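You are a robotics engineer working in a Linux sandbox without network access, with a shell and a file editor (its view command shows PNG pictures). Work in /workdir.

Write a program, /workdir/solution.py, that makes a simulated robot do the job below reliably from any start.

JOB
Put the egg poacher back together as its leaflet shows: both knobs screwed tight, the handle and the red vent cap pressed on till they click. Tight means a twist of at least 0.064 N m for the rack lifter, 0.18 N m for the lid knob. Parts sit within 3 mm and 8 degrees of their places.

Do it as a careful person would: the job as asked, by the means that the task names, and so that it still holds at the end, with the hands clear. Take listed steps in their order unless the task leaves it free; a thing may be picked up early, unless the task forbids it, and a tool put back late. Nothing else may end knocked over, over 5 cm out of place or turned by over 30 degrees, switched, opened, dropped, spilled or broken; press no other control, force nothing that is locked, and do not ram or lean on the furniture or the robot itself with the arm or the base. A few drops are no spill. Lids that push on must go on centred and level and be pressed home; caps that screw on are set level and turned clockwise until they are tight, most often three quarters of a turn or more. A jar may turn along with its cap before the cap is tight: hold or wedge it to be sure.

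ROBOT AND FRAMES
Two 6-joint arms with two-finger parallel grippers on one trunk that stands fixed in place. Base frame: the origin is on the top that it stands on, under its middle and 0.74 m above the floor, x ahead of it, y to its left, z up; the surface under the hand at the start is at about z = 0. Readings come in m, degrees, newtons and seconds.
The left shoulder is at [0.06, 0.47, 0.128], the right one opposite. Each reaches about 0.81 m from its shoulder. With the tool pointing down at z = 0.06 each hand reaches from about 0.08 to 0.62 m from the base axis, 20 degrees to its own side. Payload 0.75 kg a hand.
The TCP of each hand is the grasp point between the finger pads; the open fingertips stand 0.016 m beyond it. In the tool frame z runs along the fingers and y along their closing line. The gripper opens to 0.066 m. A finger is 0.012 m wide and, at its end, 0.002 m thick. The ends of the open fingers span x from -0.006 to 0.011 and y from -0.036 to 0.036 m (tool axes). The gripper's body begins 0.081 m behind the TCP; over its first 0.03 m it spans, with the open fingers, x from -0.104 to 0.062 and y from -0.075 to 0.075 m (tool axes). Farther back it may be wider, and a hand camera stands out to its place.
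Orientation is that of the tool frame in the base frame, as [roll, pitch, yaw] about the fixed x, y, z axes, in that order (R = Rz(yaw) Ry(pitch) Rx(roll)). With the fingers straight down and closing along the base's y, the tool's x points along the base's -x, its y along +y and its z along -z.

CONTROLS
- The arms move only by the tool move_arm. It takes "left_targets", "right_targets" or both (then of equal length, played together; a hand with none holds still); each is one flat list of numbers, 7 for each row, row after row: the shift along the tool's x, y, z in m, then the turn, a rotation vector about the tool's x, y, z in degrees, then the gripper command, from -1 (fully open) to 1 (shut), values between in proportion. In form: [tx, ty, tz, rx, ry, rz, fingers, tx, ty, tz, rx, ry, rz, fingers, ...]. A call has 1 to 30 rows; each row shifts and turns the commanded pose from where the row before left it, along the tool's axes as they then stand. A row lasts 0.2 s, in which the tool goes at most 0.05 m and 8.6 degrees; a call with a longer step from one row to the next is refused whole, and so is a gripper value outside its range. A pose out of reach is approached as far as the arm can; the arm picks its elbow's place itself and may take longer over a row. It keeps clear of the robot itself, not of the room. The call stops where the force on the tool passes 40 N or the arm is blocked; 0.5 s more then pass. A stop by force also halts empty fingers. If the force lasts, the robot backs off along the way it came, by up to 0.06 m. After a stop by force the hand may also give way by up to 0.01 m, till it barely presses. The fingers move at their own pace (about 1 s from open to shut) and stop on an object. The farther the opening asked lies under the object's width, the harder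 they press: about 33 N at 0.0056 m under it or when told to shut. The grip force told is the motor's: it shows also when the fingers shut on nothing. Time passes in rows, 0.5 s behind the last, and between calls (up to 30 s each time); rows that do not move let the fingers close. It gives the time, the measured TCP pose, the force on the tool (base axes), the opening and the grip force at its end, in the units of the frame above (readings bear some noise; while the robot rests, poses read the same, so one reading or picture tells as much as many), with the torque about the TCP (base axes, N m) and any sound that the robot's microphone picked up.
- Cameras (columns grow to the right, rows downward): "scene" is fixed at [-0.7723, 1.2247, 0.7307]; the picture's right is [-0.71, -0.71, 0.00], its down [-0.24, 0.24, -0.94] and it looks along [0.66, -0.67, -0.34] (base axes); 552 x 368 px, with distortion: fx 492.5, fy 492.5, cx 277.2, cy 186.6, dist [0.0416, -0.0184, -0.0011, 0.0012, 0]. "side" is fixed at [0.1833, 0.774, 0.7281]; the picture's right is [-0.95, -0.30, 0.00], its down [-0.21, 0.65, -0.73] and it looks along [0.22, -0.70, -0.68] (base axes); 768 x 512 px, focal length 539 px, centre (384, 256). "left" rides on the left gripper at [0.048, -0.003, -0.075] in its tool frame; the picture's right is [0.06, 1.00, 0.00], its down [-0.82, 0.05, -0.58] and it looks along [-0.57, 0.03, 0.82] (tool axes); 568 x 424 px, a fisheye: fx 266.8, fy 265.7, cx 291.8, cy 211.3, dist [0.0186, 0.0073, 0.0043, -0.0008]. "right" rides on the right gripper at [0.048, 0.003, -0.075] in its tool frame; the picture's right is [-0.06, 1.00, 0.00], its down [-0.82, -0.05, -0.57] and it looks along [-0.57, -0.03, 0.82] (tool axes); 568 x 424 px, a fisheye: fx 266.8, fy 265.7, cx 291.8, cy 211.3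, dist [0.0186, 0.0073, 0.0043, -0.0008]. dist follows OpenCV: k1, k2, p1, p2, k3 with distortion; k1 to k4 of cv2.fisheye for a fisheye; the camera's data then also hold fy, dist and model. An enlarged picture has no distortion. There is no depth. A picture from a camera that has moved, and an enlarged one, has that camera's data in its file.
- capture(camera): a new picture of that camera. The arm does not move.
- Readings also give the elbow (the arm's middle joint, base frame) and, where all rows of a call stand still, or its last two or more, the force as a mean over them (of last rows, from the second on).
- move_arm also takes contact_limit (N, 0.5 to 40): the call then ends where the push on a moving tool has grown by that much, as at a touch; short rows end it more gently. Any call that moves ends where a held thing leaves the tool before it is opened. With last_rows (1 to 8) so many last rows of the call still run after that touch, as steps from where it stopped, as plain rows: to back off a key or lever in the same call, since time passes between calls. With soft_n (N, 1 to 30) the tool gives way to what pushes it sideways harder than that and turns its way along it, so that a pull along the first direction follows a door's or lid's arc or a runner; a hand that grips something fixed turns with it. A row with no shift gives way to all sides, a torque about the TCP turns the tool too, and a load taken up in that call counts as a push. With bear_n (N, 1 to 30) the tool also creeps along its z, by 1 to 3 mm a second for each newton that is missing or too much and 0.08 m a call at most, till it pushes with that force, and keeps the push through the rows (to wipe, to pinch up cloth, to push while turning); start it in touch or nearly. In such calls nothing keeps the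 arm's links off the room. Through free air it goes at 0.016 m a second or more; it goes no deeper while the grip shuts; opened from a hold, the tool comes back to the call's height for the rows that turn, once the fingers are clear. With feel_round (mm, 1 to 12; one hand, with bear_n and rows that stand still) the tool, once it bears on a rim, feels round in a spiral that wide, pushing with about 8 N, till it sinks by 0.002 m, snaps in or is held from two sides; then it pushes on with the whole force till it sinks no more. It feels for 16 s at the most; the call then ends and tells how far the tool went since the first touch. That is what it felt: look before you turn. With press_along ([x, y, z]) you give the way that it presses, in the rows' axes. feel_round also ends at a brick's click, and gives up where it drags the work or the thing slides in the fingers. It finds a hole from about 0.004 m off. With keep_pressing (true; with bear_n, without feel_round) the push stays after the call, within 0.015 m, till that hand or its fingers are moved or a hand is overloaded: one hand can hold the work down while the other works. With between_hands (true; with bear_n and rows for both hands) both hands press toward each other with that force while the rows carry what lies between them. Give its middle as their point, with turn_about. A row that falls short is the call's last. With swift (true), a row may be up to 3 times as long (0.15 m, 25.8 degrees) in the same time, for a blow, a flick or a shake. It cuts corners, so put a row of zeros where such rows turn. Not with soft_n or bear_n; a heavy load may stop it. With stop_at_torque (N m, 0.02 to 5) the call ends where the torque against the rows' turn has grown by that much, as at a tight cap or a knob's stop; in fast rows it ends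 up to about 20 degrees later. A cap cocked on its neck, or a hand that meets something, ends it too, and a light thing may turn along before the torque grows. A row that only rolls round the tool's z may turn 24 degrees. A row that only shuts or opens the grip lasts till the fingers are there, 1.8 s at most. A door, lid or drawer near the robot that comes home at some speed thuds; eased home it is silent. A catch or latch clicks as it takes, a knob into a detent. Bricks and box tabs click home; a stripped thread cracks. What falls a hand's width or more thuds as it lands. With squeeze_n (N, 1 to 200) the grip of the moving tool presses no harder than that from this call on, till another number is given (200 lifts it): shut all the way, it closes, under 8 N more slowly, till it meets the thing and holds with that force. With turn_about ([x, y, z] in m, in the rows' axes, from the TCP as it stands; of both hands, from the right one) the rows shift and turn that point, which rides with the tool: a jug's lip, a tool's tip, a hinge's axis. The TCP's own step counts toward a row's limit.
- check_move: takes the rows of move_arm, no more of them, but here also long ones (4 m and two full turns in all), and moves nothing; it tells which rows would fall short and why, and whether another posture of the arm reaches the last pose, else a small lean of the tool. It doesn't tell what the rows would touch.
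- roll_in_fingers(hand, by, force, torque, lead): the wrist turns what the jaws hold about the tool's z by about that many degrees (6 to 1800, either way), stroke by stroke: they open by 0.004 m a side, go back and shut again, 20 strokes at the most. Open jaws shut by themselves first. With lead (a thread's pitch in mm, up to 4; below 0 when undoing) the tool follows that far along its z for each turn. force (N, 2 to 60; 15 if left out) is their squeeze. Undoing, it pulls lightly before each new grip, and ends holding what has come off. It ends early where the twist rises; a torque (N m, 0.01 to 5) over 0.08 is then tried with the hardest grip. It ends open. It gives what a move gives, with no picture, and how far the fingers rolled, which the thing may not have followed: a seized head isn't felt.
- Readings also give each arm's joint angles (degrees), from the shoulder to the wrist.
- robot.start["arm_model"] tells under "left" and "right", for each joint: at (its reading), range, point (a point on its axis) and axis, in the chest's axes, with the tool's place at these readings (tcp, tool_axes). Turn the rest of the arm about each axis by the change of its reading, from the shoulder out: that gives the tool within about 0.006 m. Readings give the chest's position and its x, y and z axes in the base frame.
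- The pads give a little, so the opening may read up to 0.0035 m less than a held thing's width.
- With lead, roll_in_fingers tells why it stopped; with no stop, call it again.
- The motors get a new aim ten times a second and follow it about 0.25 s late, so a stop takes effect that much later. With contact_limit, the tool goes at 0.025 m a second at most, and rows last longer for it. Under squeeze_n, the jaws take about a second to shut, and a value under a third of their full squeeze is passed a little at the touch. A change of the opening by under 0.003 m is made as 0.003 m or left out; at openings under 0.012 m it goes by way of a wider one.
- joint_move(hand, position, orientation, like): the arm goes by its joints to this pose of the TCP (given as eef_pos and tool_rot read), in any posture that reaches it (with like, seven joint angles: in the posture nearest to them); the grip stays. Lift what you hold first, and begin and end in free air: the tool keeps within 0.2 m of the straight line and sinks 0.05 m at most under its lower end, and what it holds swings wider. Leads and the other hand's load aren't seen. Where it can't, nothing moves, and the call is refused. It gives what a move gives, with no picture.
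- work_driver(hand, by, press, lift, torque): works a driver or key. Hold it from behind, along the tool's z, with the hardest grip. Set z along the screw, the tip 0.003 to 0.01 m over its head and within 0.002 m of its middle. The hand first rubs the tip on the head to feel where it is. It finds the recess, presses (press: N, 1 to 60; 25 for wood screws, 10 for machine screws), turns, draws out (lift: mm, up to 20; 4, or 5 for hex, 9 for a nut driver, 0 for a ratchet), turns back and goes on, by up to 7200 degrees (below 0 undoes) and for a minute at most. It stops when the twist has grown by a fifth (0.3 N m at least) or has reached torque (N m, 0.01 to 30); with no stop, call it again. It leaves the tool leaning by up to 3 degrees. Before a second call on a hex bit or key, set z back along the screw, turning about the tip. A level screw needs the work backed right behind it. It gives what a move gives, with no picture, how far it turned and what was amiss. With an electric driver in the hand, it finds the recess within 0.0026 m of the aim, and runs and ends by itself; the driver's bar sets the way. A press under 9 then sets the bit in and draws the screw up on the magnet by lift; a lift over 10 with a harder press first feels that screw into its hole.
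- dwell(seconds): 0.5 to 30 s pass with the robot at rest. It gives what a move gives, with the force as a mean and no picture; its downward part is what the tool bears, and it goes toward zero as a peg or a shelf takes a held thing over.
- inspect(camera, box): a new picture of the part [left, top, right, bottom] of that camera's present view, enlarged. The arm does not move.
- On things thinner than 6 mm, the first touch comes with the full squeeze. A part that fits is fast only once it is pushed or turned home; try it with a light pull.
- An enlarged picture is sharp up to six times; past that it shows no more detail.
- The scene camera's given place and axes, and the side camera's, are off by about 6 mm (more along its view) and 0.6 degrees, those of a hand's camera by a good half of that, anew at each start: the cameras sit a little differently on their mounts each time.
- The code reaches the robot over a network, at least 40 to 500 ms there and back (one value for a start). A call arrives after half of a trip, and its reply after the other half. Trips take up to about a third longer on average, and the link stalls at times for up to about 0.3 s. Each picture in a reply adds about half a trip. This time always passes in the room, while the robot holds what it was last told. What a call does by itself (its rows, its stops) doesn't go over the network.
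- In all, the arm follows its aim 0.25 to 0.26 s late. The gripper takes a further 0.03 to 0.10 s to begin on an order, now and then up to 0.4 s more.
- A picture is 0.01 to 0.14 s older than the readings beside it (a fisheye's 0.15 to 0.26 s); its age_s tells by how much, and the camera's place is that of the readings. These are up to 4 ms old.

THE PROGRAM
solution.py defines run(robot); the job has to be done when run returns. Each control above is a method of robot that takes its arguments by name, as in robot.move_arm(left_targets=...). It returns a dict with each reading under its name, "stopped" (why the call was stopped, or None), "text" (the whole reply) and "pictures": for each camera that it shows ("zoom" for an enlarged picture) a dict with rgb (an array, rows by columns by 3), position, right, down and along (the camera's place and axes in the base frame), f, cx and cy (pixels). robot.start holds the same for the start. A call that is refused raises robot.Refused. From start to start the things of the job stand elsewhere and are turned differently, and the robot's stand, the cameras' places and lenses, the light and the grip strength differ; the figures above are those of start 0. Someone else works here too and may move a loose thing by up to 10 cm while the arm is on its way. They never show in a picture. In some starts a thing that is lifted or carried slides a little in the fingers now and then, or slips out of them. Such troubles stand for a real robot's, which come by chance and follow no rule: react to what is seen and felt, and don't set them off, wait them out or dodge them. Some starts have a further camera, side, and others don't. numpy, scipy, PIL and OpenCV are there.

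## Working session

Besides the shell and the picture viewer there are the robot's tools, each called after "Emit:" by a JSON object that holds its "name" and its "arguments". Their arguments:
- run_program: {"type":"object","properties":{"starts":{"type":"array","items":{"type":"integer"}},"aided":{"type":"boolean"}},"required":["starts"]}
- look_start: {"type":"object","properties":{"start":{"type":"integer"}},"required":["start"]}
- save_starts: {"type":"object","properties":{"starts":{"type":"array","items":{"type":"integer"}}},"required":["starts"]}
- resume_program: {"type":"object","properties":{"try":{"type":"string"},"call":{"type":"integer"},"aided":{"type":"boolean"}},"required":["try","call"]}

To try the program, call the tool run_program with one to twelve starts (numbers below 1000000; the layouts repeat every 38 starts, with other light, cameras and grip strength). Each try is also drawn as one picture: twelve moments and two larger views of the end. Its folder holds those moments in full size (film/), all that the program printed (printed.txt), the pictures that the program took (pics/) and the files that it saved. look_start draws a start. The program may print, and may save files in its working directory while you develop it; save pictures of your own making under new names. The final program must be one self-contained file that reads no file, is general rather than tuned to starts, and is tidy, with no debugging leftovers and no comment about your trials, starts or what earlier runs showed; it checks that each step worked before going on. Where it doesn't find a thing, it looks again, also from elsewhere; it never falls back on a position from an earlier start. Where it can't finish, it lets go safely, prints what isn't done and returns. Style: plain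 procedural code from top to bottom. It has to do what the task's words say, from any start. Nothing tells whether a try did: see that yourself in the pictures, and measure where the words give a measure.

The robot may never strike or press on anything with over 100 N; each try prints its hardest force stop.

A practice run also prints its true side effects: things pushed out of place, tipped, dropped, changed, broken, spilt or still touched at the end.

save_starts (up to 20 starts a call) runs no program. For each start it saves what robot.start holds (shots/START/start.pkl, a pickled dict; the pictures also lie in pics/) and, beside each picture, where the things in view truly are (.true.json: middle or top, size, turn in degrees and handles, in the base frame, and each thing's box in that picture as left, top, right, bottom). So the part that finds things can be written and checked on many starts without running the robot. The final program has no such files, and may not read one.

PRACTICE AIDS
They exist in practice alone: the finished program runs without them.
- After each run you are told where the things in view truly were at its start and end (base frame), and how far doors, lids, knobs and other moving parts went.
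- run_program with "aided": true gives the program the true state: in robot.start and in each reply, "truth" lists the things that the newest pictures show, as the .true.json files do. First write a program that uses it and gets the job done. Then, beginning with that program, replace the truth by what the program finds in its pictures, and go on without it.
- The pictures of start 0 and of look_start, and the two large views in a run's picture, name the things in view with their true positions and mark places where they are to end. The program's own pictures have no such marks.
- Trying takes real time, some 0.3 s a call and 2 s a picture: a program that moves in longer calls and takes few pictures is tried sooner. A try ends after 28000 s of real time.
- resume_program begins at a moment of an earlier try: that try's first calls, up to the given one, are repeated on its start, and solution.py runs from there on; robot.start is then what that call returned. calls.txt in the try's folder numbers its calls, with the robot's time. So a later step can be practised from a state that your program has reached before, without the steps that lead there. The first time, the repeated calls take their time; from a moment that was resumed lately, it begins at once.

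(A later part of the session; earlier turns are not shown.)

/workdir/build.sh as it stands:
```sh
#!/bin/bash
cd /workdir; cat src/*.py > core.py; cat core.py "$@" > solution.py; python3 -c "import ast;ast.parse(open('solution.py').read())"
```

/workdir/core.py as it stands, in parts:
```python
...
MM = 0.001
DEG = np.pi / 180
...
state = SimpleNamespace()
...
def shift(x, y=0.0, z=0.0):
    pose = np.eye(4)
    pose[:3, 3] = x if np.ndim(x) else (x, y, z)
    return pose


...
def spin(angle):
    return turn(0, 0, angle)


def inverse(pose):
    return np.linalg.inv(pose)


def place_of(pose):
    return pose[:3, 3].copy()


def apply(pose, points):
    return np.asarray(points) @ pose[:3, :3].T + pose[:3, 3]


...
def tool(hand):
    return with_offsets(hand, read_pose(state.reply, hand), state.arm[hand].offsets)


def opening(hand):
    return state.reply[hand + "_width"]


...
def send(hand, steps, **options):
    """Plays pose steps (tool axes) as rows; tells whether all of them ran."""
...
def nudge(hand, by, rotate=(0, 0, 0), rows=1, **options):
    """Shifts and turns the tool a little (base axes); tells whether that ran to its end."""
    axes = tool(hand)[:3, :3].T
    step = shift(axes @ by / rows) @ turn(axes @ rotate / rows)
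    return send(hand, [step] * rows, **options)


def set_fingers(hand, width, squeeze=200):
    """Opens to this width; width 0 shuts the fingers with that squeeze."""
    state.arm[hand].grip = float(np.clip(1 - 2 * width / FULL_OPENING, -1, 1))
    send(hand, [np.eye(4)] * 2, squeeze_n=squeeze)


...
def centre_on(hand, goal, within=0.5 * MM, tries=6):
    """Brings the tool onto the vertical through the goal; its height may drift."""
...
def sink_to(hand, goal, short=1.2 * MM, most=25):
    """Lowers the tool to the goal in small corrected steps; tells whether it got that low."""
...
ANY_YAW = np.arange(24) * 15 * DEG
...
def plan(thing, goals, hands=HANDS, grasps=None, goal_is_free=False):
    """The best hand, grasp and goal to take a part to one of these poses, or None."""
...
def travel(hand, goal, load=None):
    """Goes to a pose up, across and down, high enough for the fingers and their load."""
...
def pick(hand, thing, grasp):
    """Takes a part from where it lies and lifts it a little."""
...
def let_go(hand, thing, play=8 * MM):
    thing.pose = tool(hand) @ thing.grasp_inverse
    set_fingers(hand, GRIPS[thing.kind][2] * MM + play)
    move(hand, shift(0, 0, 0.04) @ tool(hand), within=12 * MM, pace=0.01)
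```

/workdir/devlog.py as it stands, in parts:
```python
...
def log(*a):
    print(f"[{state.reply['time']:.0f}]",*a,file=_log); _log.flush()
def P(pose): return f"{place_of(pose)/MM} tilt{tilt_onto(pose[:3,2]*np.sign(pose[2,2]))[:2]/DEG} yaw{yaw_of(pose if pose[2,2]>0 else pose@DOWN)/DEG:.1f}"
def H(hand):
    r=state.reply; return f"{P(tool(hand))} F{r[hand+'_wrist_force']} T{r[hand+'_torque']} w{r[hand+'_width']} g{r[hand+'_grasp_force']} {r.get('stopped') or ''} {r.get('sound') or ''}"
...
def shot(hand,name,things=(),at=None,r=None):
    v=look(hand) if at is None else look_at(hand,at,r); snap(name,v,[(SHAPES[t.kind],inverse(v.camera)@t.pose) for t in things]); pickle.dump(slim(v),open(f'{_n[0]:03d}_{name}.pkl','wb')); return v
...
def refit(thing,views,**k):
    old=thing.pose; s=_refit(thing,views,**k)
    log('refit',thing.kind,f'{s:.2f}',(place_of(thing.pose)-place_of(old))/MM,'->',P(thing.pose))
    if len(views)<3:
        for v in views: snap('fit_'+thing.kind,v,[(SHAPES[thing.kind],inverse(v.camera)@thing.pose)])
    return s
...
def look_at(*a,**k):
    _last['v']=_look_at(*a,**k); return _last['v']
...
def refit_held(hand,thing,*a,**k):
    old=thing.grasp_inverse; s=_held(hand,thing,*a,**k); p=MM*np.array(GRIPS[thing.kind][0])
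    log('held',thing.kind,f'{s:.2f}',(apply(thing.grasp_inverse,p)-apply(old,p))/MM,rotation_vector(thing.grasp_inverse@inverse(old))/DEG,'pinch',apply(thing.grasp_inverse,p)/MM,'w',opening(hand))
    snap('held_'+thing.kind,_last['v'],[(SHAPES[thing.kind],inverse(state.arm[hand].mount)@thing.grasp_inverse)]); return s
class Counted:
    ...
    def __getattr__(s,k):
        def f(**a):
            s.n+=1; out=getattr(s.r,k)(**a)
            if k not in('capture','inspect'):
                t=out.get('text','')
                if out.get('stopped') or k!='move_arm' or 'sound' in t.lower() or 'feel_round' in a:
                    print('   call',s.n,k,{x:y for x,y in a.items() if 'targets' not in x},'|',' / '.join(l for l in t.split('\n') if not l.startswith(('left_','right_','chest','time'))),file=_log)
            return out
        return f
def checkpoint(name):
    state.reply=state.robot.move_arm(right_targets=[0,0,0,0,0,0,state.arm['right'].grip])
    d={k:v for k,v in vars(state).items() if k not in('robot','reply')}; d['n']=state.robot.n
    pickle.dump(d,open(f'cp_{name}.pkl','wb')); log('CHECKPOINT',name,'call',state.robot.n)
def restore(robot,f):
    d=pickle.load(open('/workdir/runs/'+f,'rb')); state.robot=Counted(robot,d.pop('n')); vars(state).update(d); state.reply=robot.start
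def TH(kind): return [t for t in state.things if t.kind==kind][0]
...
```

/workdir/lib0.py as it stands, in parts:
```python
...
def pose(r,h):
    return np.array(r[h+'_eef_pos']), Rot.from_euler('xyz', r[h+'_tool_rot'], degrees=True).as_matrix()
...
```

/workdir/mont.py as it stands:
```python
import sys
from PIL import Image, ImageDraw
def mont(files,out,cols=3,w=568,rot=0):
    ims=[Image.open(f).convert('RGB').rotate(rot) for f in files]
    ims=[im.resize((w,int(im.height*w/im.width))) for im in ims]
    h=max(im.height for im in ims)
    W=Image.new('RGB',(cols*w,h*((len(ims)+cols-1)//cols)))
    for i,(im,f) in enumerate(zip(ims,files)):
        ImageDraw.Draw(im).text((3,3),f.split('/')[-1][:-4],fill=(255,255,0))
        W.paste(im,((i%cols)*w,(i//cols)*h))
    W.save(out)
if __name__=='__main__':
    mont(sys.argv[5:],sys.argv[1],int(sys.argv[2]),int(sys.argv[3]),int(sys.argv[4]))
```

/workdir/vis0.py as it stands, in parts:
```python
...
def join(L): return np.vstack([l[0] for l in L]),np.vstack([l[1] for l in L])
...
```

```bash
cd /workdir && cat > show.sh <<'EOF'
#!/bin/bash
# show.sh run [glob] [cols] [w]
cd /workdir; python3 mont.py tmp/a.png ${3:-4} ${4:-400} 0 runs/$1/${2:-[0-9]*}.jpg
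EOF
chmod +x show.sh; cat runs/014_start27/log.txt | cut -c1-220; ./show.sh 014_start27
```

```text
[105] plan right 0.01849962026297949 [ 270.6 -247.2   37.7] tilt[-0. -0.] yaw45.3 [370.7 -37.5  67.4] tilt[ 0.1 -0.1] yaw42.6 0.05270695686340332
[111] refit rack 0.94 [-0.2 -0.2 -0.3] -> [ 267.9 -249.9   11.8] tilt[ 0.2 -0.1] yaw-89.7
[126] held rack 0.77 [ 0.   0.4 -1.2] [-0.  -0.7  0.5] pinch [ 2.3 -0.  10.3] w 0.0048
[126] [ 269.3 -248.7   67.6] tilt[0.4 0.1] yaw45.2 F[0.0, -0.7, -10.0] T[0.28, -0.18, -0.03] w0.0048 g32.6  
[132] [370.4 -37.  121.3] tilt[ 0.1 -0.2] yaw42.8 F[3.3, 4.4, 4.3] T[-0.24, 0.24, 0.04] w0.0048 g32.5  
[132] held rack 0.78 [0.1 0.2 0.1] [-0.  -0.3  0.1] pinch [ 2.4  0.1 10.4] w 0.0048
[143] [370.5 -38.7  97.9] tilt[-0.6  0.7] yaw43.2 F[4.0, 7.2, 1.6] T[-0.27, 0.11, -0.02] w0.0048 g32.8   [370.1 -38.2  66.8] tilt[-0.3  0.5] yaw43.0
[147] 0.026 True [370.3 -38.4  92.1] tilt[-0.4  0.5] yaw42.7 F[6.2, 7.2, 3.7] T[-0.33, 0.19, 0.02] w0.0048 g33.3  
[150] 0.02 True [370.  -37.5  85.8] tilt[-0.1  0.4] yaw43.0 F[5.1, 6.9, 3.2] T[-0.33, 0.11, -0.02] w0.0048 g33.2  
[154] 0.012 True [369.7 -38.3  79.4] tilt[-0.3  0.5] yaw43.2 F[-9.2, -11.0, -2.6] T[0.27, -0.21, -0.03] w0.0048 g33.3  
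[158] 0.005 True [369.9 -38.4  72.1] tilt[-0.4  0.5] yaw42.8 F[-2.6, -2.5, 1.3] T[-0.15, 0.11, 0.06] w0.0048 g33.1  
[161] 0 True [370.  -38.4  67.6] tilt[-0.4  0.5] yaw42.9 F[3.9, 5.3, 4.5] T[-0.25, 0.13, 0.03] w0.0048 g32.8  
[169] -0.005 False [370.7 -37.6  66.7] tilt[ 0.6 -0.1] yaw43.0 F[-0.7, 0.3, 14.7] T[0.01, -0.01, -0.11] w0.0048 g33.1  
[169] held rack 0.82 [ 0.1 -0.2 -0.1] [0.2 0.9 0. ] pinch [ 2.5 -0.1 10.2] w 0.0048
[178] refit rack 0.83 [ 0.3 -2.4 -0.7] -> [369.3 -41.5  41.2] tilt[-0.2 -0.4] yaw-92.4
[178] refit pan 0.68 [0.5 0.5 0.7] -> [368.8 -39.3  12.6] tilt[ 0.2 -0.2] yaw-92.6
[178] [ 2.1  0.7 28.6] tilt[ 0.2 -0.4] yaw0.2
[180] CHECKPOINT rack call 123
```

View /workdir/tmp/a.png

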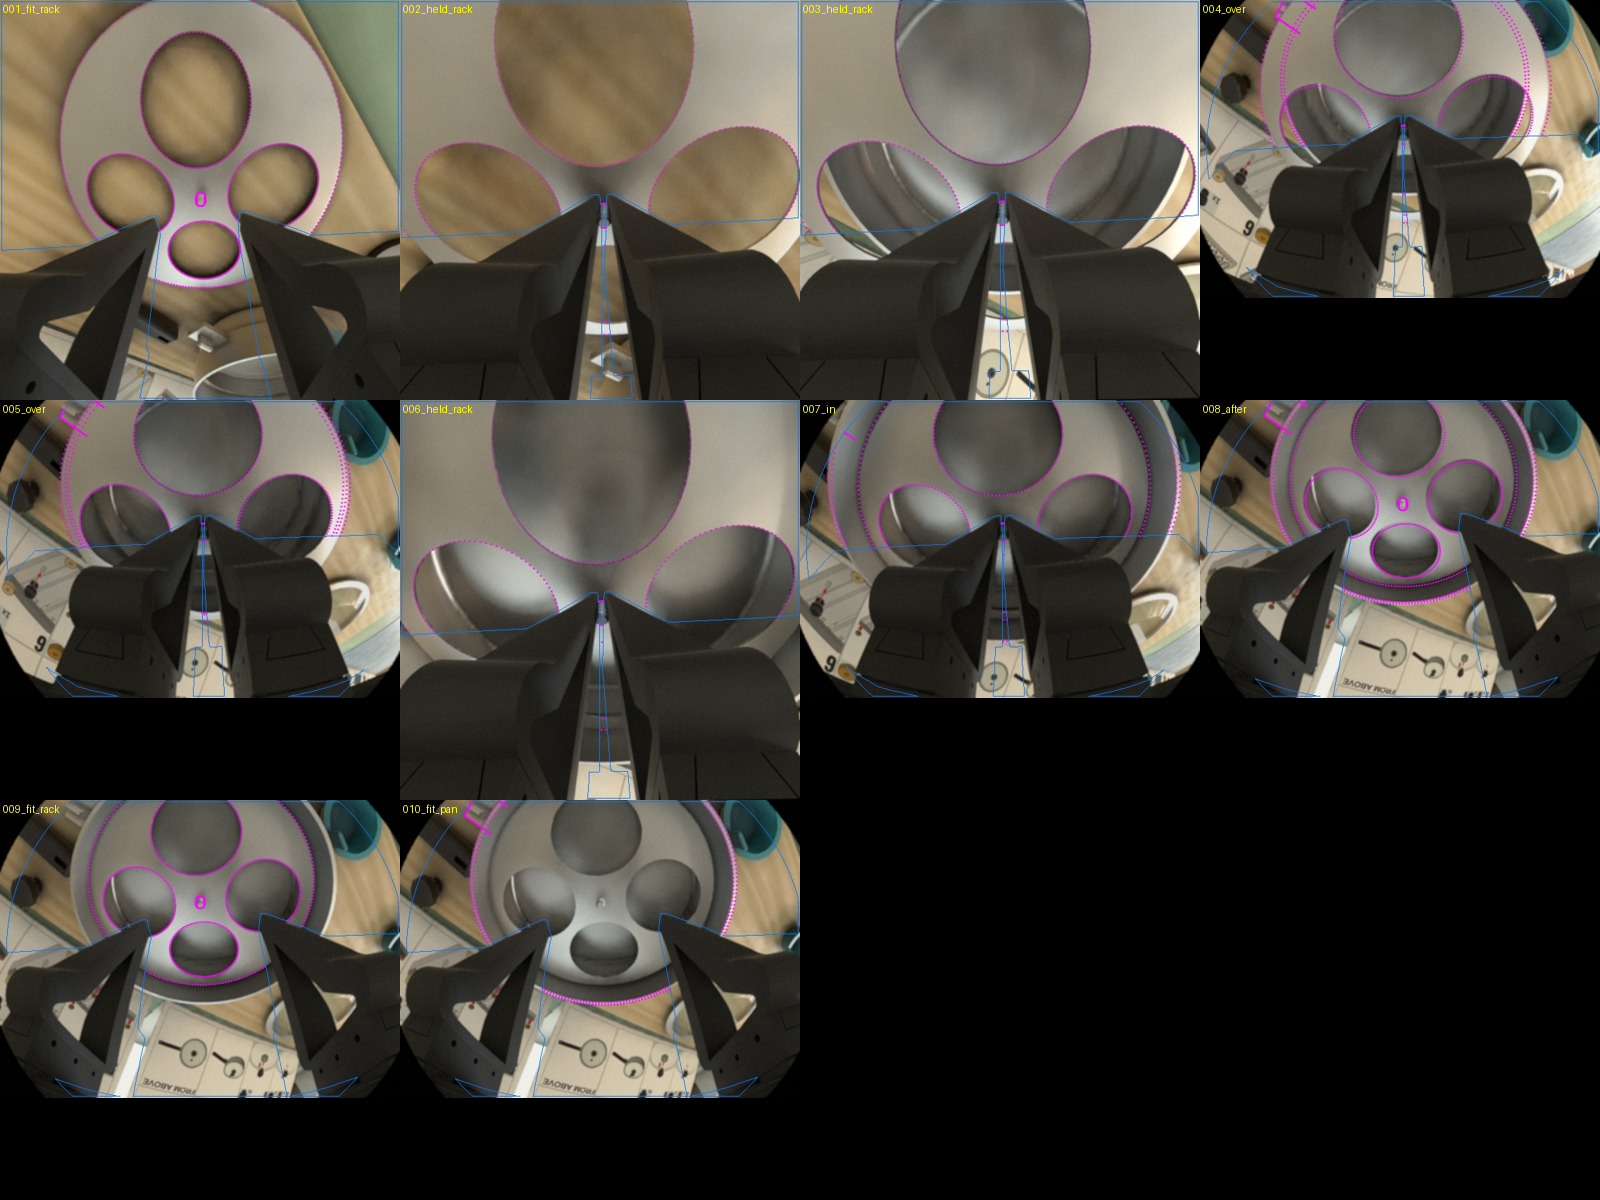

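```bash
cd /workdir && cat > tmp/e3.py <<'EOF'
def run(robot):
    restore(robot,'014_start27/cp_rack.pkl')
    pan,handle=TH('pan'),TH('handle')
    seat=shift(.1785,0,.036)
    p=plan(handle,[pan.pose@seat],goal_is_free=True); log('plan',p.hand,p.cost,P(handle.pose@p.grasp),P(p.goal@p.grasp))
    hand=p.hand
    pick(hand,handle,p.grasp); log(H(hand))
    G=lambda dz: shift(0,0,dz)@pan.pose@seat@inverse(handle.grasp_inverse)
    travel(hand,G(.05),handle); log(H(hand))
    refit_held(hand,handle); centre_on(hand,G(0)); handle.pose=tool(hand)@handle.grasp_inverse
    v=shot(hand,'over',[pan,handle]); z=shot(hand,'overz',[pan,handle],apply(pan.pose,[.118,0,.04]),.05)
    sink_to(hand,G(.018)); centre_on(hand,G(0)); log(H(hand),P(G(0)))
    checkpoint('hover')
    handle.pose=tool(hand)@handle.grasp_inverse;shot(hand,'overz',[pan,handle],apply(pan.pose,[.118,0,.04]),.05)
    for dz in (.013,.009,.005):
        ok=sink_to(hand,G(dz)); log(dz,ok,H(hand))
        if not ok: break
    handle.pose=tool(hand)@handle.grasp_inverse;shot(hand,'touch',[pan,handle],apply(pan.pose,[.118,0,.04]),.05)
    for f in (10,20,30):
        send(hand,[np.eye(4)]*12,bear_n=f); log(f,H(hand)); handle.pose=tool(hand)@handle.grasp_inverse;shot(hand,'press',[pan,handle])
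    log(state.reply['text'])
    refit_held(hand,handle)
    let_go(hand,handle,.02); set_fingers(hand,.066); v=shot(hand,'after',[pan,handle]); refit(handle,[v],height=3*MM); refit(pan,[v],height=3*MM); log(P(inverse(pan.pose)@handle.pose))
    checkpoint('handle')
EOF
./build.sh devlog.py tmp/e3.py
```

```text
(no output)
```

Emit:
{"name": "resume_program", "arguments": {"try": "014_start27", "call": 123}}

```text
start 27: the program ran to its end; ended at 252 s after 58 calls; force stops 0; side effects: none; picture: runs/015_start27/film.png
truly, at the start (base frame, m): poacher pan middle [0.405, -0.001, 0.041], turned -90.0 degrees; poacher rack middle [0.275, -0.25, 0.022], turned -90.0 degrees; poaching cup middle [0.138, 0.323, 0.022], turned 127.0 degrees; poaching cup middle [0.235, 0.213, 0.034], turned -125.0 degrees; poaching cup middle [0.121, 0.102, 0.022], turned 36.0 degrees; poaching cup middle [0.235, 0.009, 0.034], turned -100.0 degrees; poacher lid middle [0.41, 0.25, 0.032], turned -90.0 degrees; finger guard middle [0.205, -0.08, 0.016], turned -90.0 degrees; rack lifter middle [0.265, -0.11, 0.024], turned -90.0 degrees; lid knob middle [0.486, -0.207, 0.027], turned -49.0 degrees; vent cap middle [0.439, 0.383, 0.02], turned 109.0 degrees; poacher handle middle [0.422, -0.23, 0.021], turned -98.0 degrees; poacher board middle [0.35, 0.015, 0.006], turned -90.0 degrees; grease filter leaflet middle [0.644, -0.205, 0.133], turned -90.0 degrees; egg poacher leaflet middle [0.644, 0.235, 0.133], turned -90.0 degrees
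truly, at the end (base frame, m): poacher pan middle [0.378, -0.054, 0.041], turned -92.0 degrees; poacher rack middle [0.379, -0.04, 0.05], turned -92.0 degrees; poaching cup middle [0.138, 0.323, 0.022], turned 127.0 degrees; poaching cup middle [0.235, 0.213, 0.034], turned -125.0 degrees; poaching cup middle [0.121, 0.102, 0.022], turned 36.0 degrees; poaching cup middle [0.235, 0.009, 0.034], turned -100.0 degrees; poacher lid middle [0.41, 0.25, 0.032], turned -90.0 degrees; finger guard middle [0.205, -0.08, 0.016], turned -90.0 degrees; rack lifter middle [0.265, -0.11, 0.024], turned -90.0 degrees; lid knob middle [0.486, -0.207, 0.027], turned -49.0 degrees; vent cap middle [0.439, 0.383, 0.02], turned 109.0 degrees; poacher handle middle [0.372, -0.217, 0.057], turned -92.0 degrees; poacher board middle [0.35, 0.015, 0.006], turned -90.0 degrees; grease filter leaflet middle [0.644, -0.205, 0.133], turned -90.0 degrees; egg poacher leaflet middle [0.644, 0.235, 0.133], turned -90.0 degrees
```

```bash
cd /workdir && cat runs/015_start27/log.txt | cut -c1-250; ./show.sh 015_start27
```

```text
[180] plan right 0.4648220531139846 [ 422.9 -170.5   32. ] tilt[ 0. -0.] yaw82.7 [ 363.1 -158.8   68.2] tilt[ 0.2 -0.2] yaw87.4
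[185] refit handle 0.94 [-0.8  1.4 -1.1] -> [ 414.6 -227.6   11. ] tilt[-0.3  0. ] yaw-97.5
[203] held handle 0.86 [-1.2 -0.3 -2. ] [0.4 2.1 0.6] pinch [ 1.9 -0.2  8.8] w 0.0233
[203] [ 423.2 -168.5   59.7] tilt[-0.4  0.2] yaw82.6 F[-1.2, -0.9, -8.0] T[0.23, -0.3, 0.0] w0.0233 g33.0  
[208] [ 361.5 -159.8  118.8] tilt[2.7 0.3] yaw88.1 F[0.1, 1.5, 2.1] T[0.08, -0.2, -0.06] w0.0233 g32.7  
[208] held handle 0.82 [ 0.5  0.  -0.6] [-0.2 -0.5 -0. ] pinch [ 2.4 -0.2  8.2] w 0.0233
[220] [ 362.7 -159.8   84.9] tilt[1.7 0. ] yaw88.0 F[1.2, -0.2, 3.8] T[-0.19, 0.32, -0.07] w0.0233 g32.7   [ 362.9 -159.6   66.4] tilt[1.7 0.3] yaw88.0
[221] CHECKPOINT hover call 159
[224] 0.013 True [ 361.3 -159.8   78.3] tilt[1.6 0.5] yaw88.0 F[-3.7, -2.3, 1.3] T[-0.18, 0.09, 0.03] w0.0233 g32.7  
[227] 0.009 True [ 362.3 -159.8   75.7] tilt[1.7 0.6] yaw88.0 F[-4.7, -3.0, 2.8] T[-0.23, 0.23, 0.05] w0.0233 g33.3  
[231] 0.005 True [ 364.  -158.9   70.2] tilt[1.7 0.2] yaw88.1 F[3.2, 4.0, 7.1] T[-0.55, 0.32, -0.06] w0.0233 g33.0  
[234] 10 [ 364.2 -158.3   66.5] tilt[ 2.1 -0. ] yaw88.1 F[-0.2, 1.0, 12.6] T[-0.59, 0.33, 0.03] w0.0233 g33.6  
[238] 20 [ 364.7 -157.9   65.3] tilt[ 2.4 -0.3] yaw88.6 F[-1.5, -1.7, 22.4] T[-0.63, 0.71, 0.17] w0.0233 g32.8  
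[242] 30 [ 367.  -157.6   63.8] tilt[ 3. -1.] yaw89.0 F[-5.5, -7.3, 32.4] T[-0.58, 1.0, 0.33] w0.0233 g32.7  
[242] time: 241.8
left_eef_pos: [0.3724, 0.3994, 0.2261]
left_tool_rot: [-179.8, 0.1, 89.8]
left_wrist_force: [-1.1, 0.2, -0.8]
left_mean force: [0.28, -0.13, 0.05]
left_torque: [-0.01, 0.0, 0.02]
left_width: 0.0659
left_grasp_force: 0.1
left_joint angles: [12.7, -7.2, 0.0, 98.6, 0.1, 88.8, -77.6]
left_elbow: [0.0809, 0.465, 0.4331]
right_eef_pos: [0.3735, -0.1553, 0.0627]
right_tool_rot: [-178.6, 4.1, -90.7]
right_wrist_force: [-5.5, -7.3, 32.4]
right_mean force: [-3.37, -5.16, 32.13]
right_torque: [-0.58, 1.0, 0.33]
right_width: 0.0233
right_grasp_force: 32.7
right_joint angles: [44.3, 20.1, 0.0, 95.0, 2.2, 61.0, -46.0]
right_elbow: [0.1739, -0.3591, 0.389]
right joints allow a turn about the tool's z of: [220.0, -130.0]
chest position: [0.0001, 0.0, 0.1281]
chest axes: [[1.0, 0.0, 0.0004], [0.0, 1.0, -0.0002], [-0.0004, 0.0002, 1.0]]
[242] held handle 0.89 [ 1.3  0.  -0.8] [-0.8  0.4 -1. ] pinch [ 3.6 -0.2  7.4] w 0.0233
[251] refit handle 0.72 [-1.3  1.7  1.6] -> [ 365.4 -215.    46.7] tilt[ 1.1 -0.7] yaw-91.7
[251] refit pan 0.46 [ 1.7 -1.4  0.3] -> [370.4 -40.6  13. ] tilt[ 0.2 -0.1] yaw-91.8
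[251] [174.3   0.7  34.4] tilt[0.6 0.9] yaw0.1
[252] CHECKPOINT handle call 181
```

View /workdir/tmp/a.png

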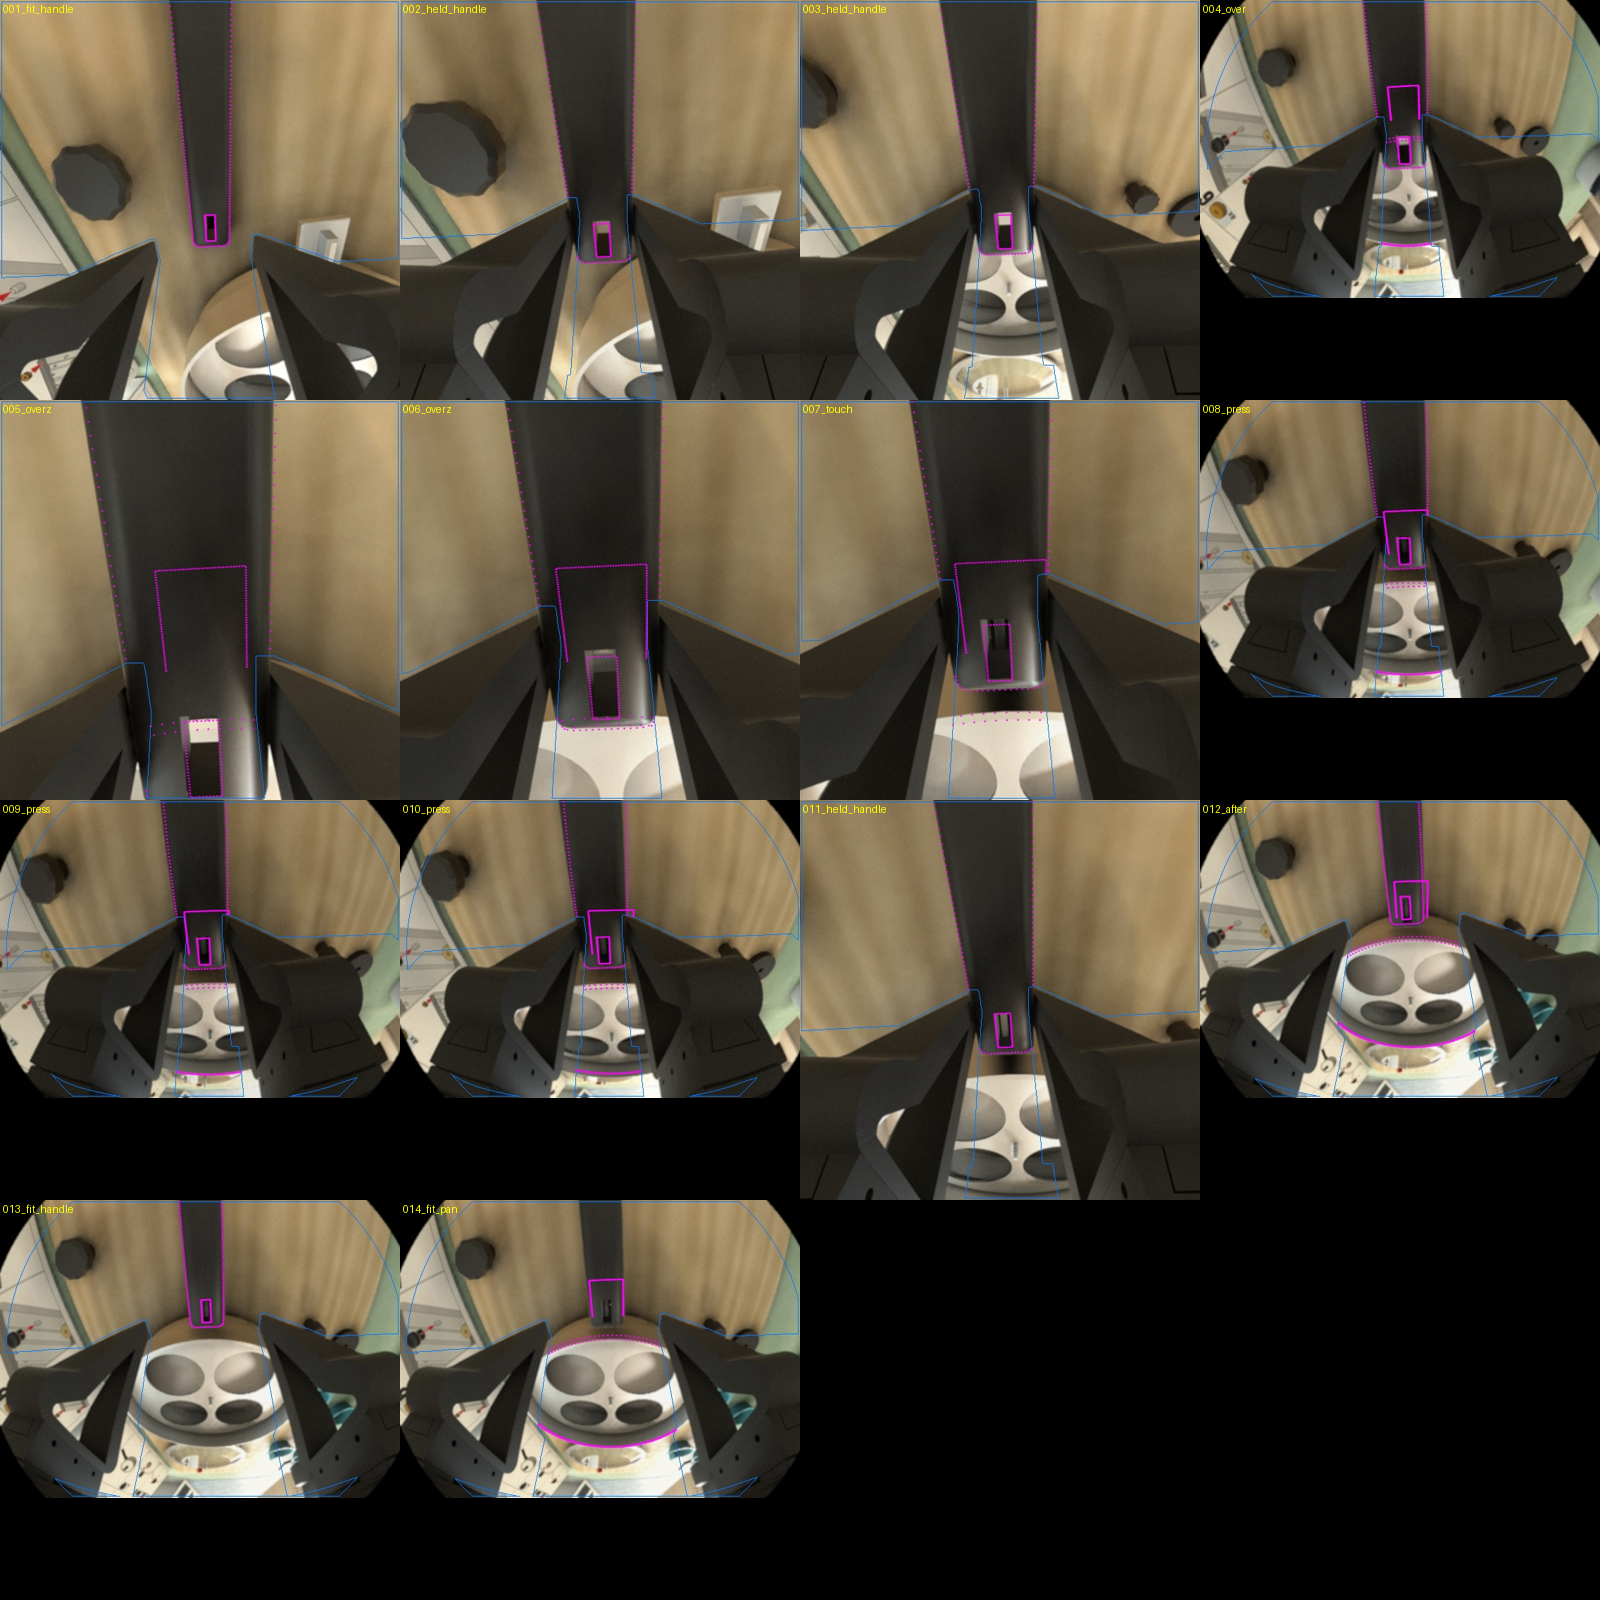

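```bash
cd /workdir && tail -32 runs/015_start27/calls.txt | cut -c1-200; python3 - <<'EOF'
s=open('devlog.py').read()
a=s.index("                t=out.get('text','')"); b=s.index("            return out\n")
s=s[:a]+"""                extra=[l for l in out.get('text','').split('\\n') if l and not l.startswith(('left_','right_','chest','time','right joints','left joints'))]
                if extra: print('   call',s.n,k,{x:y for x,y in a.items() if 'targets' not in x},'|',' / '.join(extra),[x for x in out if not x.startswith(('left','right','chest','time','text','pictures','stopped','truth'))],file=_log)
"""+s[b:]
open('devlog.py','w').write(s)
EOF
cat > tmp/e4.py <<'EOF'
def run(robot):
    restore(robot,'015_start27/cp_hover.pkl')
    pan,handle=TH('pan'),TH('handle'); hand='right'
    seat=shift(.1785,0,.036)
    G=lambda dz: shift(0,0,dz)@pan.pose@seat@inverse(handle.grasp_inverse)
    for dz in (.013,.009,.005):
        ok=sink_to(hand,G(dz)); log(dz,ok,H(hand))
    for f in (3,6,10,14,18,22,26,30):
        send(hand,[np.eye(4)]*8,bear_n=f); log(f,H(hand))
    for i in range(8):
        nudge(hand,np.array([0,0,.004])); log(H(hand))
    shot(hand,'pull',[pan])
EOF
./build.sh devlog.py tmp/e4.py
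```

```text
150 212.0 s move_arm
151 213.0 s move_arm
152 213.3 s capture
153 213.8 s inspect
154 215.2 s move_arm
155 216.4 s move_arm
156 217.7 s move_arm
157 219.0 s move_arm
158 220.3 s move_arm
159 221.3 s move_arm
160 221.7 s inspect
161 223.1 s move_arm
162 224.3 s move_arm
163 225.6 s move_arm
164 226.8 s move_arm
165 228.1 s move_arm
166 229.3 s move_arm
167 230.7 s move_arm
168 231.0 s inspect
169 234.4 s move_arm
170 234.7 s capture
171 238.1 s move_arm
172 238.5 s capture
173 241.8 s move_arm
174 242.2 s capture
175 242.7 s inspect
176 245.5 s move_arm
177 247.3 s move_arm
178 249.2 s move_arm
179 250.6 s move_arm
180 250.9 s capture
181 252.2 s move_arm
```

Emit:
{"name": "resume_program", "arguments": {"try": "015_start27", "call": 159}}

```text
start 27: the program ran to its end; ended at 258 s after 23 calls; force stops 0; side effects: po pan is still touched; po handle is still touched; picture: runs/016_start27/film.png
truly, at the start (base frame, m): poacher pan middle [0.405, -0.001, 0.041], turned -90.0 degrees; poacher rack middle [0.275, -0.25, 0.022], turned -90.0 degrees; poaching cup middle [0.138, 0.323, 0.022], turned 127.0 degrees; poaching cup middle [0.235, 0.213, 0.034], turned -125.0 degrees; poaching cup middle [0.121, 0.102, 0.022], turned 36.0 degrees; poaching cup middle [0.235, 0.009, 0.034], turned -100.0 degrees; poacher lid middle [0.41, 0.25, 0.032], turned -90.0 degrees; finger guard middle [0.205, -0.08, 0.016], turned -90.0 degrees; rack lifter middle [0.265, -0.11, 0.024], turned -90.0 degrees; lid knob middle [0.486, -0.207, 0.027], turned -49.0 degrees; vent cap middle [0.439, 0.383, 0.02], turned 109.0 degrees; poacher handle middle [0.422, -0.23, 0.021], turned -98.0 degrees; poacher board middle [0.35, 0.015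, 0.006], turned -90.0 degrees; grease filter leaflet middle [0.644, -0.205, 0.133], turned -90.0 degrees; egg poacher leaflet middle [0.644, 0.235, 0.133], turned -90.0 degrees
truly, at the end (base frame, m): poacher pan middle [0.375, -0.058, 0.042], turned -92.0 degrees; poacher rack middle [0.377, -0.044, 0.051], turned -92.0 degrees; poaching cup middle [0.138, 0.323, 0.022], turned 127.0 degrees; poaching cup middle [0.235, 0.213, 0.034], turned -125.0 degrees; poaching cup middle [0.121, 0.102, 0.022], turned 36.0 degrees; poaching cup middle [0.235, 0.009, 0.034], turned -100.0 degrees; poacher lid middle [0.41, 0.25, 0.032], turned -90.0 degrees; finger guard middle [0.205, -0.08, 0.016], turned -90.0 degrees; rack lifter middle [0.265, -0.11, 0.024], turned -90.0 degrees; lid knob middle [0.486, -0.207, 0.027], turned -49.0 degrees; vent cap middle [0.439, 0.383, 0.02], turned 109.0 degrees; poacher handle middle [0.368, -0.22, 0.059], turned -93.0 degrees; poacher board middle [0.35, 0.015, 0.006], turned -90.0 degrees; grease filter leaflet middle [0.644, -0.205, 0.133], turned -90.0 degrees; egg poacher leaflet middle [0.644, 0.235, 0.133], turned -90.0 degrees
```

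```bash
cd /workdir && cat runs/016_start27/log.txt | cut -c1-250
```

```text
[224] 0.013 True [ 361.3 -159.9   78.1] tilt[1.6 0.7] yaw88.0 F[-2.5, -2.1, 0.8] T[-0.15, 0.07, 0.02] w0.0233 g33.3  
[226] 0.009 True [ 362.3 -159.7   76.2] tilt[1.6 0.7] yaw88.0 F[-7.4, -7.3, 2.6] T[-0.24, 0.19, 0.03] w0.0233 g32.6  
[229] 0.005 True [ 364.2 -158.8   72.6] tilt[1.9 0.3] yaw88.1 F[2.7, 2.2, 4.3] T[-0.17, 0.34, -0.01] w0.0233 g33.6  
[231] 3 [ 364.3 -158.9   69.6] tilt[1.9 0.2] yaw88.1 F[1.8, 2.0, 5.8] T[-0.48, 0.26, -0.02] w0.0233 g32.9  
[234] 6 [ 364.3 -158.2   66.6] tilt[1.9 0.1] yaw88.1 F[1.9, 2.2, 13.3] T[-0.52, 0.32, 0.0] w0.0233 g32.6  
[236] 10 [ 364.3 -158.1   66.6] tilt[ 2. -0.] yaw88.1 F[1.1, 2.3, 12.3] T[-0.44, 0.42, 0.07] w0.0233 g33.2  
[239] 14 [ 364.5 -157.9   66.4] tilt[ 2.1 -0.1] yaw88.1 F[0.3, 0.4, 17.3] T[-0.58, 0.61, 0.07] w0.0233 g33.1  
[241] 18 [ 364.9 -157.7   66.1] tilt[ 2.2 -0.2] yaw88.2 F[-1.9, -1.7, 20.0] T[-0.53, 0.49, 0.09] w0.0233 g33.1  
   call 171 move_arm {'bear_n': 22} | heard: snap ['heard']
[244] 22 [ 365.4 -157.5   65.2] tilt[ 2.5 -0.5] yaw88.6 F[0.1, -1.7, 24.8] T[-0.64, 0.95, 0.25] w0.0233 g32.9  
[246] 26 [ 365.7 -157.4   65. ] tilt[ 2.6 -0.6] yaw88.7 F[-1.2, -2.6, 29.4] T[-0.61, 1.11, 0.28] w0.0233 g32.8  
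[248] 30 [ 366.4 -157.3   64.5] tilt[ 2.8 -0.9] yaw89.0 F[-3.0, -5.1, 34.1] T[-0.61, 1.16, 0.37] w0.0233 g33.2  
[250] [ 366.5 -157.2   64.6] tilt[ 2.8 -0.9] yaw88.9 F[-4.7, -4.9, 22.9] T[-0.51, 0.6, 0.24] w0.0233 g32.5  
[251] [ 366.3 -157.1   64.7] tilt[ 2.8 -0.8] yaw88.5 F[-10.0, -11.3, 14.8] T[-0.02, -0.04, 0.1] w0.0233 g33.0  
[252] [ 366.1 -156.9   64.9] tilt[ 2.6 -0.7] yaw88.1 F[-6.8, -8.5, 10.5] T[-0.05, -0.19, 0.03] w0.0233 g33.5  
[253] [ 365.8 -156.7   65.4] tilt[ 2.5 -0.6] yaw87.9 F[-5.8, -6.2, 6.7] T[-0.03, -0.16, -0.06] w0.0233 g33.0  
[254] [ 365.8 -156.5   65.7] tilt[ 2.3 -0.4] yaw87.9 F[-6.5, -6.7, 1.4] T[0.37, -0.52, -0.04] w0.0233 g33.3  
[255] [ 364.6 -157.6   65.5] tilt[1.9 0. ] yaw87.9 F[-7.7, -7.2, -3.1] T[0.42, -0.65, -0.12] w0.0233 g32.9  
[256] [ 363.4 -159.    66.1] tilt[1.4 0.5] yaw87.9 F[-8.7, -6.0, -5.4] T[0.51, -0.7, -0.12] w0.0233 g32.5  
[257] [ 363.1 -159.5   66.8] tilt[1.1 0.8] yaw87.9 F[-7.9, -6.3, -7.4] T[0.45, -0.65, -0.12] w0.0233 g32.6  
```

```bash
cd /workdir
cat > tmp/e5.py <<'EOF'
def run(robot):
    restore(robot,'015_start27/cp_handle.pkl')
    pan,rack,lifter=TH('pan'),TH('rack'),TH('lifter')
    rack.pose=shift(.001,.002,0)@rack.pose
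    p=plan(lifter,[rack.pose@shift(0,0,.008)@spin(y) for y in ANY_YAW],goal_is_free=True); log('plan',p.hand,p.cost,P(lifter.pose@p.grasp),P(p.goal@p.grasp))
    hand=p.hand; seat=inverse(rack.pose)@p.goal
    pick(hand,lifter,p.grasp); log(H(hand))
    G=lambda dz: shift(0,0,dz)@rack.pose@seat@inverse(lifter.grasp_inverse)
    travel(hand,G(.04),lifter); log(H(hand))
    refit_held(hand,lifter); refit(rack,[look_at(hand,place_of(rack.pose),.08)],height=2*MM,tilt=1*DEG)
    centre_on(hand,G(0)); sink_to(hand,G(.018)); centre_on(hand,G(0)); log(H(hand),P(G(0)))
    refit(rack,[look_at(hand,place_of(rack.pose),.07)],side=2*MM,height=2*MM,tilt=1*DEG); centre_on(hand,G(0),.3*MM); log(H(hand),P(G(0)))
    checkpoint('hover')
    for dz in (.013,.010,.007,.004,.001):
        ok=sink_to(hand,G(dz)); log(dz,ok,H(hand))
        if not ok: break
    lifter.pose=tool(hand)@lifter.grasp_inverse;shot(hand,'touch',[rack,lifter],place_of(lifter.pose),.05)
    checkpoint('touch')
    send(hand,[np.eye(4)]*5,bear_n=4); log(H(hand))
    for i in range(3):
        send(hand,[spin(10*DEG)]*5,bear_n=4,stop_at_torque=.1); log('turn',H(hand))
    shot(hand,'turned',[rack])
    for i in range(3):
        state.reply=state.robot.roll_in_fingers(hand=hand,by=720,force=15,torque=.1,lead=1.0); log('roll',H(hand)); shot(hand,'rolled',[rack])
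    checkpoint('rolled')
EOF
./build.sh devlog.py tmp/e5.py
```

```text
(no output)
```

Emit:
{"name": "resume_program", "arguments": {"try": "015_start27", "call": 181}}

```text
start 27: the program ran to its end; ended at 392 s after 55 calls; force stops 0; side effects: po post is still touched; picture: runs/017_start27/film.png
truly, at the start (base frame, m): poacher pan middle [0.405, -0.001, 0.041], turned -90.0 degrees; poacher rack middle [0.275, -0.25, 0.022], turned -90.0 degrees; poaching cup middle [0.138, 0.323, 0.022], turned 127.0 degrees; poaching cup middle [0.235, 0.213, 0.034], turned -125.0 degrees; poaching cup middle [0.121, 0.102, 0.022], turned 36.0 degrees; poaching cup middle [0.235, 0.009, 0.034], turned -100.0 degrees; poacher lid middle [0.41, 0.25, 0.032], turned -90.0 degrees; finger guard middle [0.205, -0.08, 0.016], turned -90.0 degrees; rack lifter middle [0.265, -0.11, 0.024], turned -90.0 degrees; lid knob middle [0.486, -0.207, 0.027], turned -49.0 degrees; vent cap middle [0.439, 0.383, 0.02], turned 109.0 degrees; poacher handle middle [0.422, -0.23, 0.021], turned -98.0 degrees; poacher board middle [0.35, 0.015, 0.006], turned -90.0 degrees; grease filter leaflet middle [0.644, -0.205, 0.133], turned -90.0 degrees; egg poacher leaflet middle [0.644, 0.235, 0.133], turned -90.0 degrees
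truly, at the end (base frame, m): poacher pan middle [0.378, -0.054, 0.041], turned -92.0 degrees; poacher rack middle [0.381, -0.04, 0.05], turned -92.0 degrees; poaching cup middle [0.138, 0.323, 0.022], turned 127.0 degrees; poaching cup middle [0.235, 0.213, 0.034], turned -125.0 degrees; poaching cup middle [0.121, 0.102, 0.022], turned 36.0 degrees; poaching cup middle [0.235, 0.009, 0.034], turned -100.0 degrees; poacher lid middle [0.41, 0.25, 0.032], turned -90.0 degrees; finger guard middle [0.205, -0.08, 0.016], turned -90.0 degrees; rack lifter middle [0.381, -0.04, 0.067], turned 133.0 degrees; lid knob middle [0.486, -0.207, 0.027], turned -49.0 degrees; vent cap middle [0.439, 0.383, 0.02], turned 109.0 degrees; poacher handle middle [0.373, -0.217, 0.057], turned -92.0 degrees; poacher board middle [0.35, 0.015, 0.006], turned -90.0 degrees; grease filter leaflet middle [0.644, -0.205, 0.133], turned -90.0 degrees; egg poacher leaflet middle [0.644, 0.235, 0.133], turned -90.0 degrees
```

```bash
cd /workdir && cat runs/017_start27/log.txt | cut -c1-350; ./show.sh 017_start27 '[0-9]*' 5 360
```

```text
[252] plan right 0.021290829433046853 [ 257.8 -109.5   37. ] tilt[-0.  0.] yaw45.2 [370.1 -39.4  74.2] tilt[-0.2 -0.4] yaw57.6
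[258] refit lifter 0.67 [-0.5 -0.1 -0.1] -> [ 257.3 -109.6   11.9] tilt[-0.  0.] yaw-89.7
[272] held lifter 0.70 [-0.5  0.1 -0.5] [-0.4  0.5 -0.1] pinch [-0.5 -0.2  8. ] w 0.0192
[272] [ 256.9 -108.9   65. ] tilt[-0.1  0. ] yaw45.4 F[0.4, -1.7, -7.9] T[0.32, -0.1, 0.01] w0.0192 g33.9  
[277] [370.3 -39.3 116.2] tilt[ 0.5 -1.1] yaw57.9 F[-0.7, -0.2, 2.7] T[0.01, 0.11, 0.0] w0.0192 g33.2  
[277] held lifter 0.75 [ 0.1 -0.  -0. ] [-0.1 -0.2 -0.1] pinch [-0.4 -0.2  8. ] w 0.0192
[277] refit rack 0.67 [0.6 0.1 0.5] -> [370.9 -39.4  41.7] tilt[ 0.1 -0.3] yaw-91.5
[283] [370.1 -39.6  93.6] tilt[-0.  -0.8] yaw58.6 F[0.3, -0.2, 3.9] T[-0.31, 0.19, -0.01] w0.0192 g33.0   [370.3 -39.7  74.7] tilt[ 0.1 -0.8] yaw58.5
[283] refit rack 0.67 [-0.   0.2 -0.2] -> [370.9 -39.2  41.5] tilt[ 0.1 -0.4] yaw-91.6
[283] [370.1 -39.6  93.6] tilt[-0.  -0.8] yaw58.6 F[0.3, -0.2, 3.9] T[-0.31, 0.19, -0.01] w0.0192 g33.0   [370.2 -39.5  74.4] tilt[ 0.1 -0.9] yaw58.5
[284] CHECKPOINT hover call 208
[287] 0.013 True [370.9 -39.1  88.5] tilt[ 0.  -0.8] yaw58.6 F[2.6, 4.8, 4.8] T[-0.34, 0.16, -0.03] w0.0192 g33.2  
[289] 0.01 True [371.6 -39.3  85.1] tilt[ 0.2 -0.9] yaw58.3 F[2.9, 5.0, 5.6] T[-0.31, 0.22, 0.03] w0.0192 g33.1  
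[290] 0.007 True [370.2 -39.6  79.6] tilt[ 0.2 -0.6] yaw58.3 F[9.0, 10.8, 9.0] T[-0.22, 0.49, 0.05] w0.0192 g33.2  
[290] 0.004 True [370.2 -39.6  79.6] tilt[ 0.2 -0.6] yaw58.3 F[9.0, 10.8, 9.0] T[-0.22, 0.49, 0.05] w0.0192 g33.2  
[302] 0.001 False [370.4 -39.3  79.3] tilt[ 0.7 -1.4] yaw58.5 F[1.3, 2.3, 19.4] T[-0.34, 0.44, -0.06] w0.0192 g33.3  
[303] CHECKPOINT touch call 224
[305] [370.4 -39.3  79.4] tilt[ 0.7 -1.4] yaw58.5 F[-2.7, -5.2, 10.2] T[0.14, -0.04, -0.04] w0.0192 g32.5  
[307] turn [370.4 -39.3  79.2] tilt[ 0.3 -1.5] yaw9.4 F[-7.2, -10.0, 8.8] T[0.0, -0.18, 0.04] w0.0192 g33.5  
[309] turn [370.3 -39.2  79. ] tilt[ 0.1 -1.6] yaw-40.6 F[2.3, 0.1, 13.0] T[-0.61, 0.32, 0.07] w0.0192 g33.1  
[310] turn [370.2 -39.3  78.9] tilt[ 0.1 -1.4] yaw-90.8 F[-2.7, -5.3, 7.4] T[-0.04, -0.05, 0.03] w0.0192 g33.4  
   call 230 roll_in_fingers {'hand': 'right', 'by': 720, 'force': 15, 'torque': 0.1, 'lead': 1.0} | fingers rolled: 3.0 / strokes: 3 / stopped: the arm has no room for the strokes ['fingers rolled', 'strokes']
[344] roll [371.2 -40.1  84.3] tilt[-0.6  0.3] yaw-122.3 F[-2.5, -2.1, -0.4] T[0.08, -0.19, 0.08] w0.0192 g16.4 the arm has no room for the strokes 
   call 232 roll_in_fingers {'hand': 'right', 'by': 720, 'force': 15, 'torque': 0.1, 'lead': 1.0} | fingers rolled: 3.0 / strokes: 3 / stopped: the arm has no room for the strokes ['fingers rolled', 'strokes']
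[368] roll [372.1 -39.5  85.8] tilt[0. 1.] yaw-122.9 F[-3.8, -2.8, 0.4] T[0.06, -0.27, 0.06] w0.0196 g15.6 the arm has no room for the strokes 
   call 234 roll_in_fingers {'hand': 'right', 'by': 720, 'force': 15, 'torque': 0.1, 'lead': 1.0} | fingers rolled: 3.0 / strokes: 3 / stopped: the arm has no room for the strokes ['fingers rolled', 'strokes']
[391] roll [372.7 -38.9  87.5] tilt[0.7 1.6] yaw-123.2 F[1.7, 4.6, 1.1] T[-0.16, -0.13, 0.05] w0.0196 g12.3 the arm has no room for the strokes 
[392] CHECKPOINT rolled call 236
```

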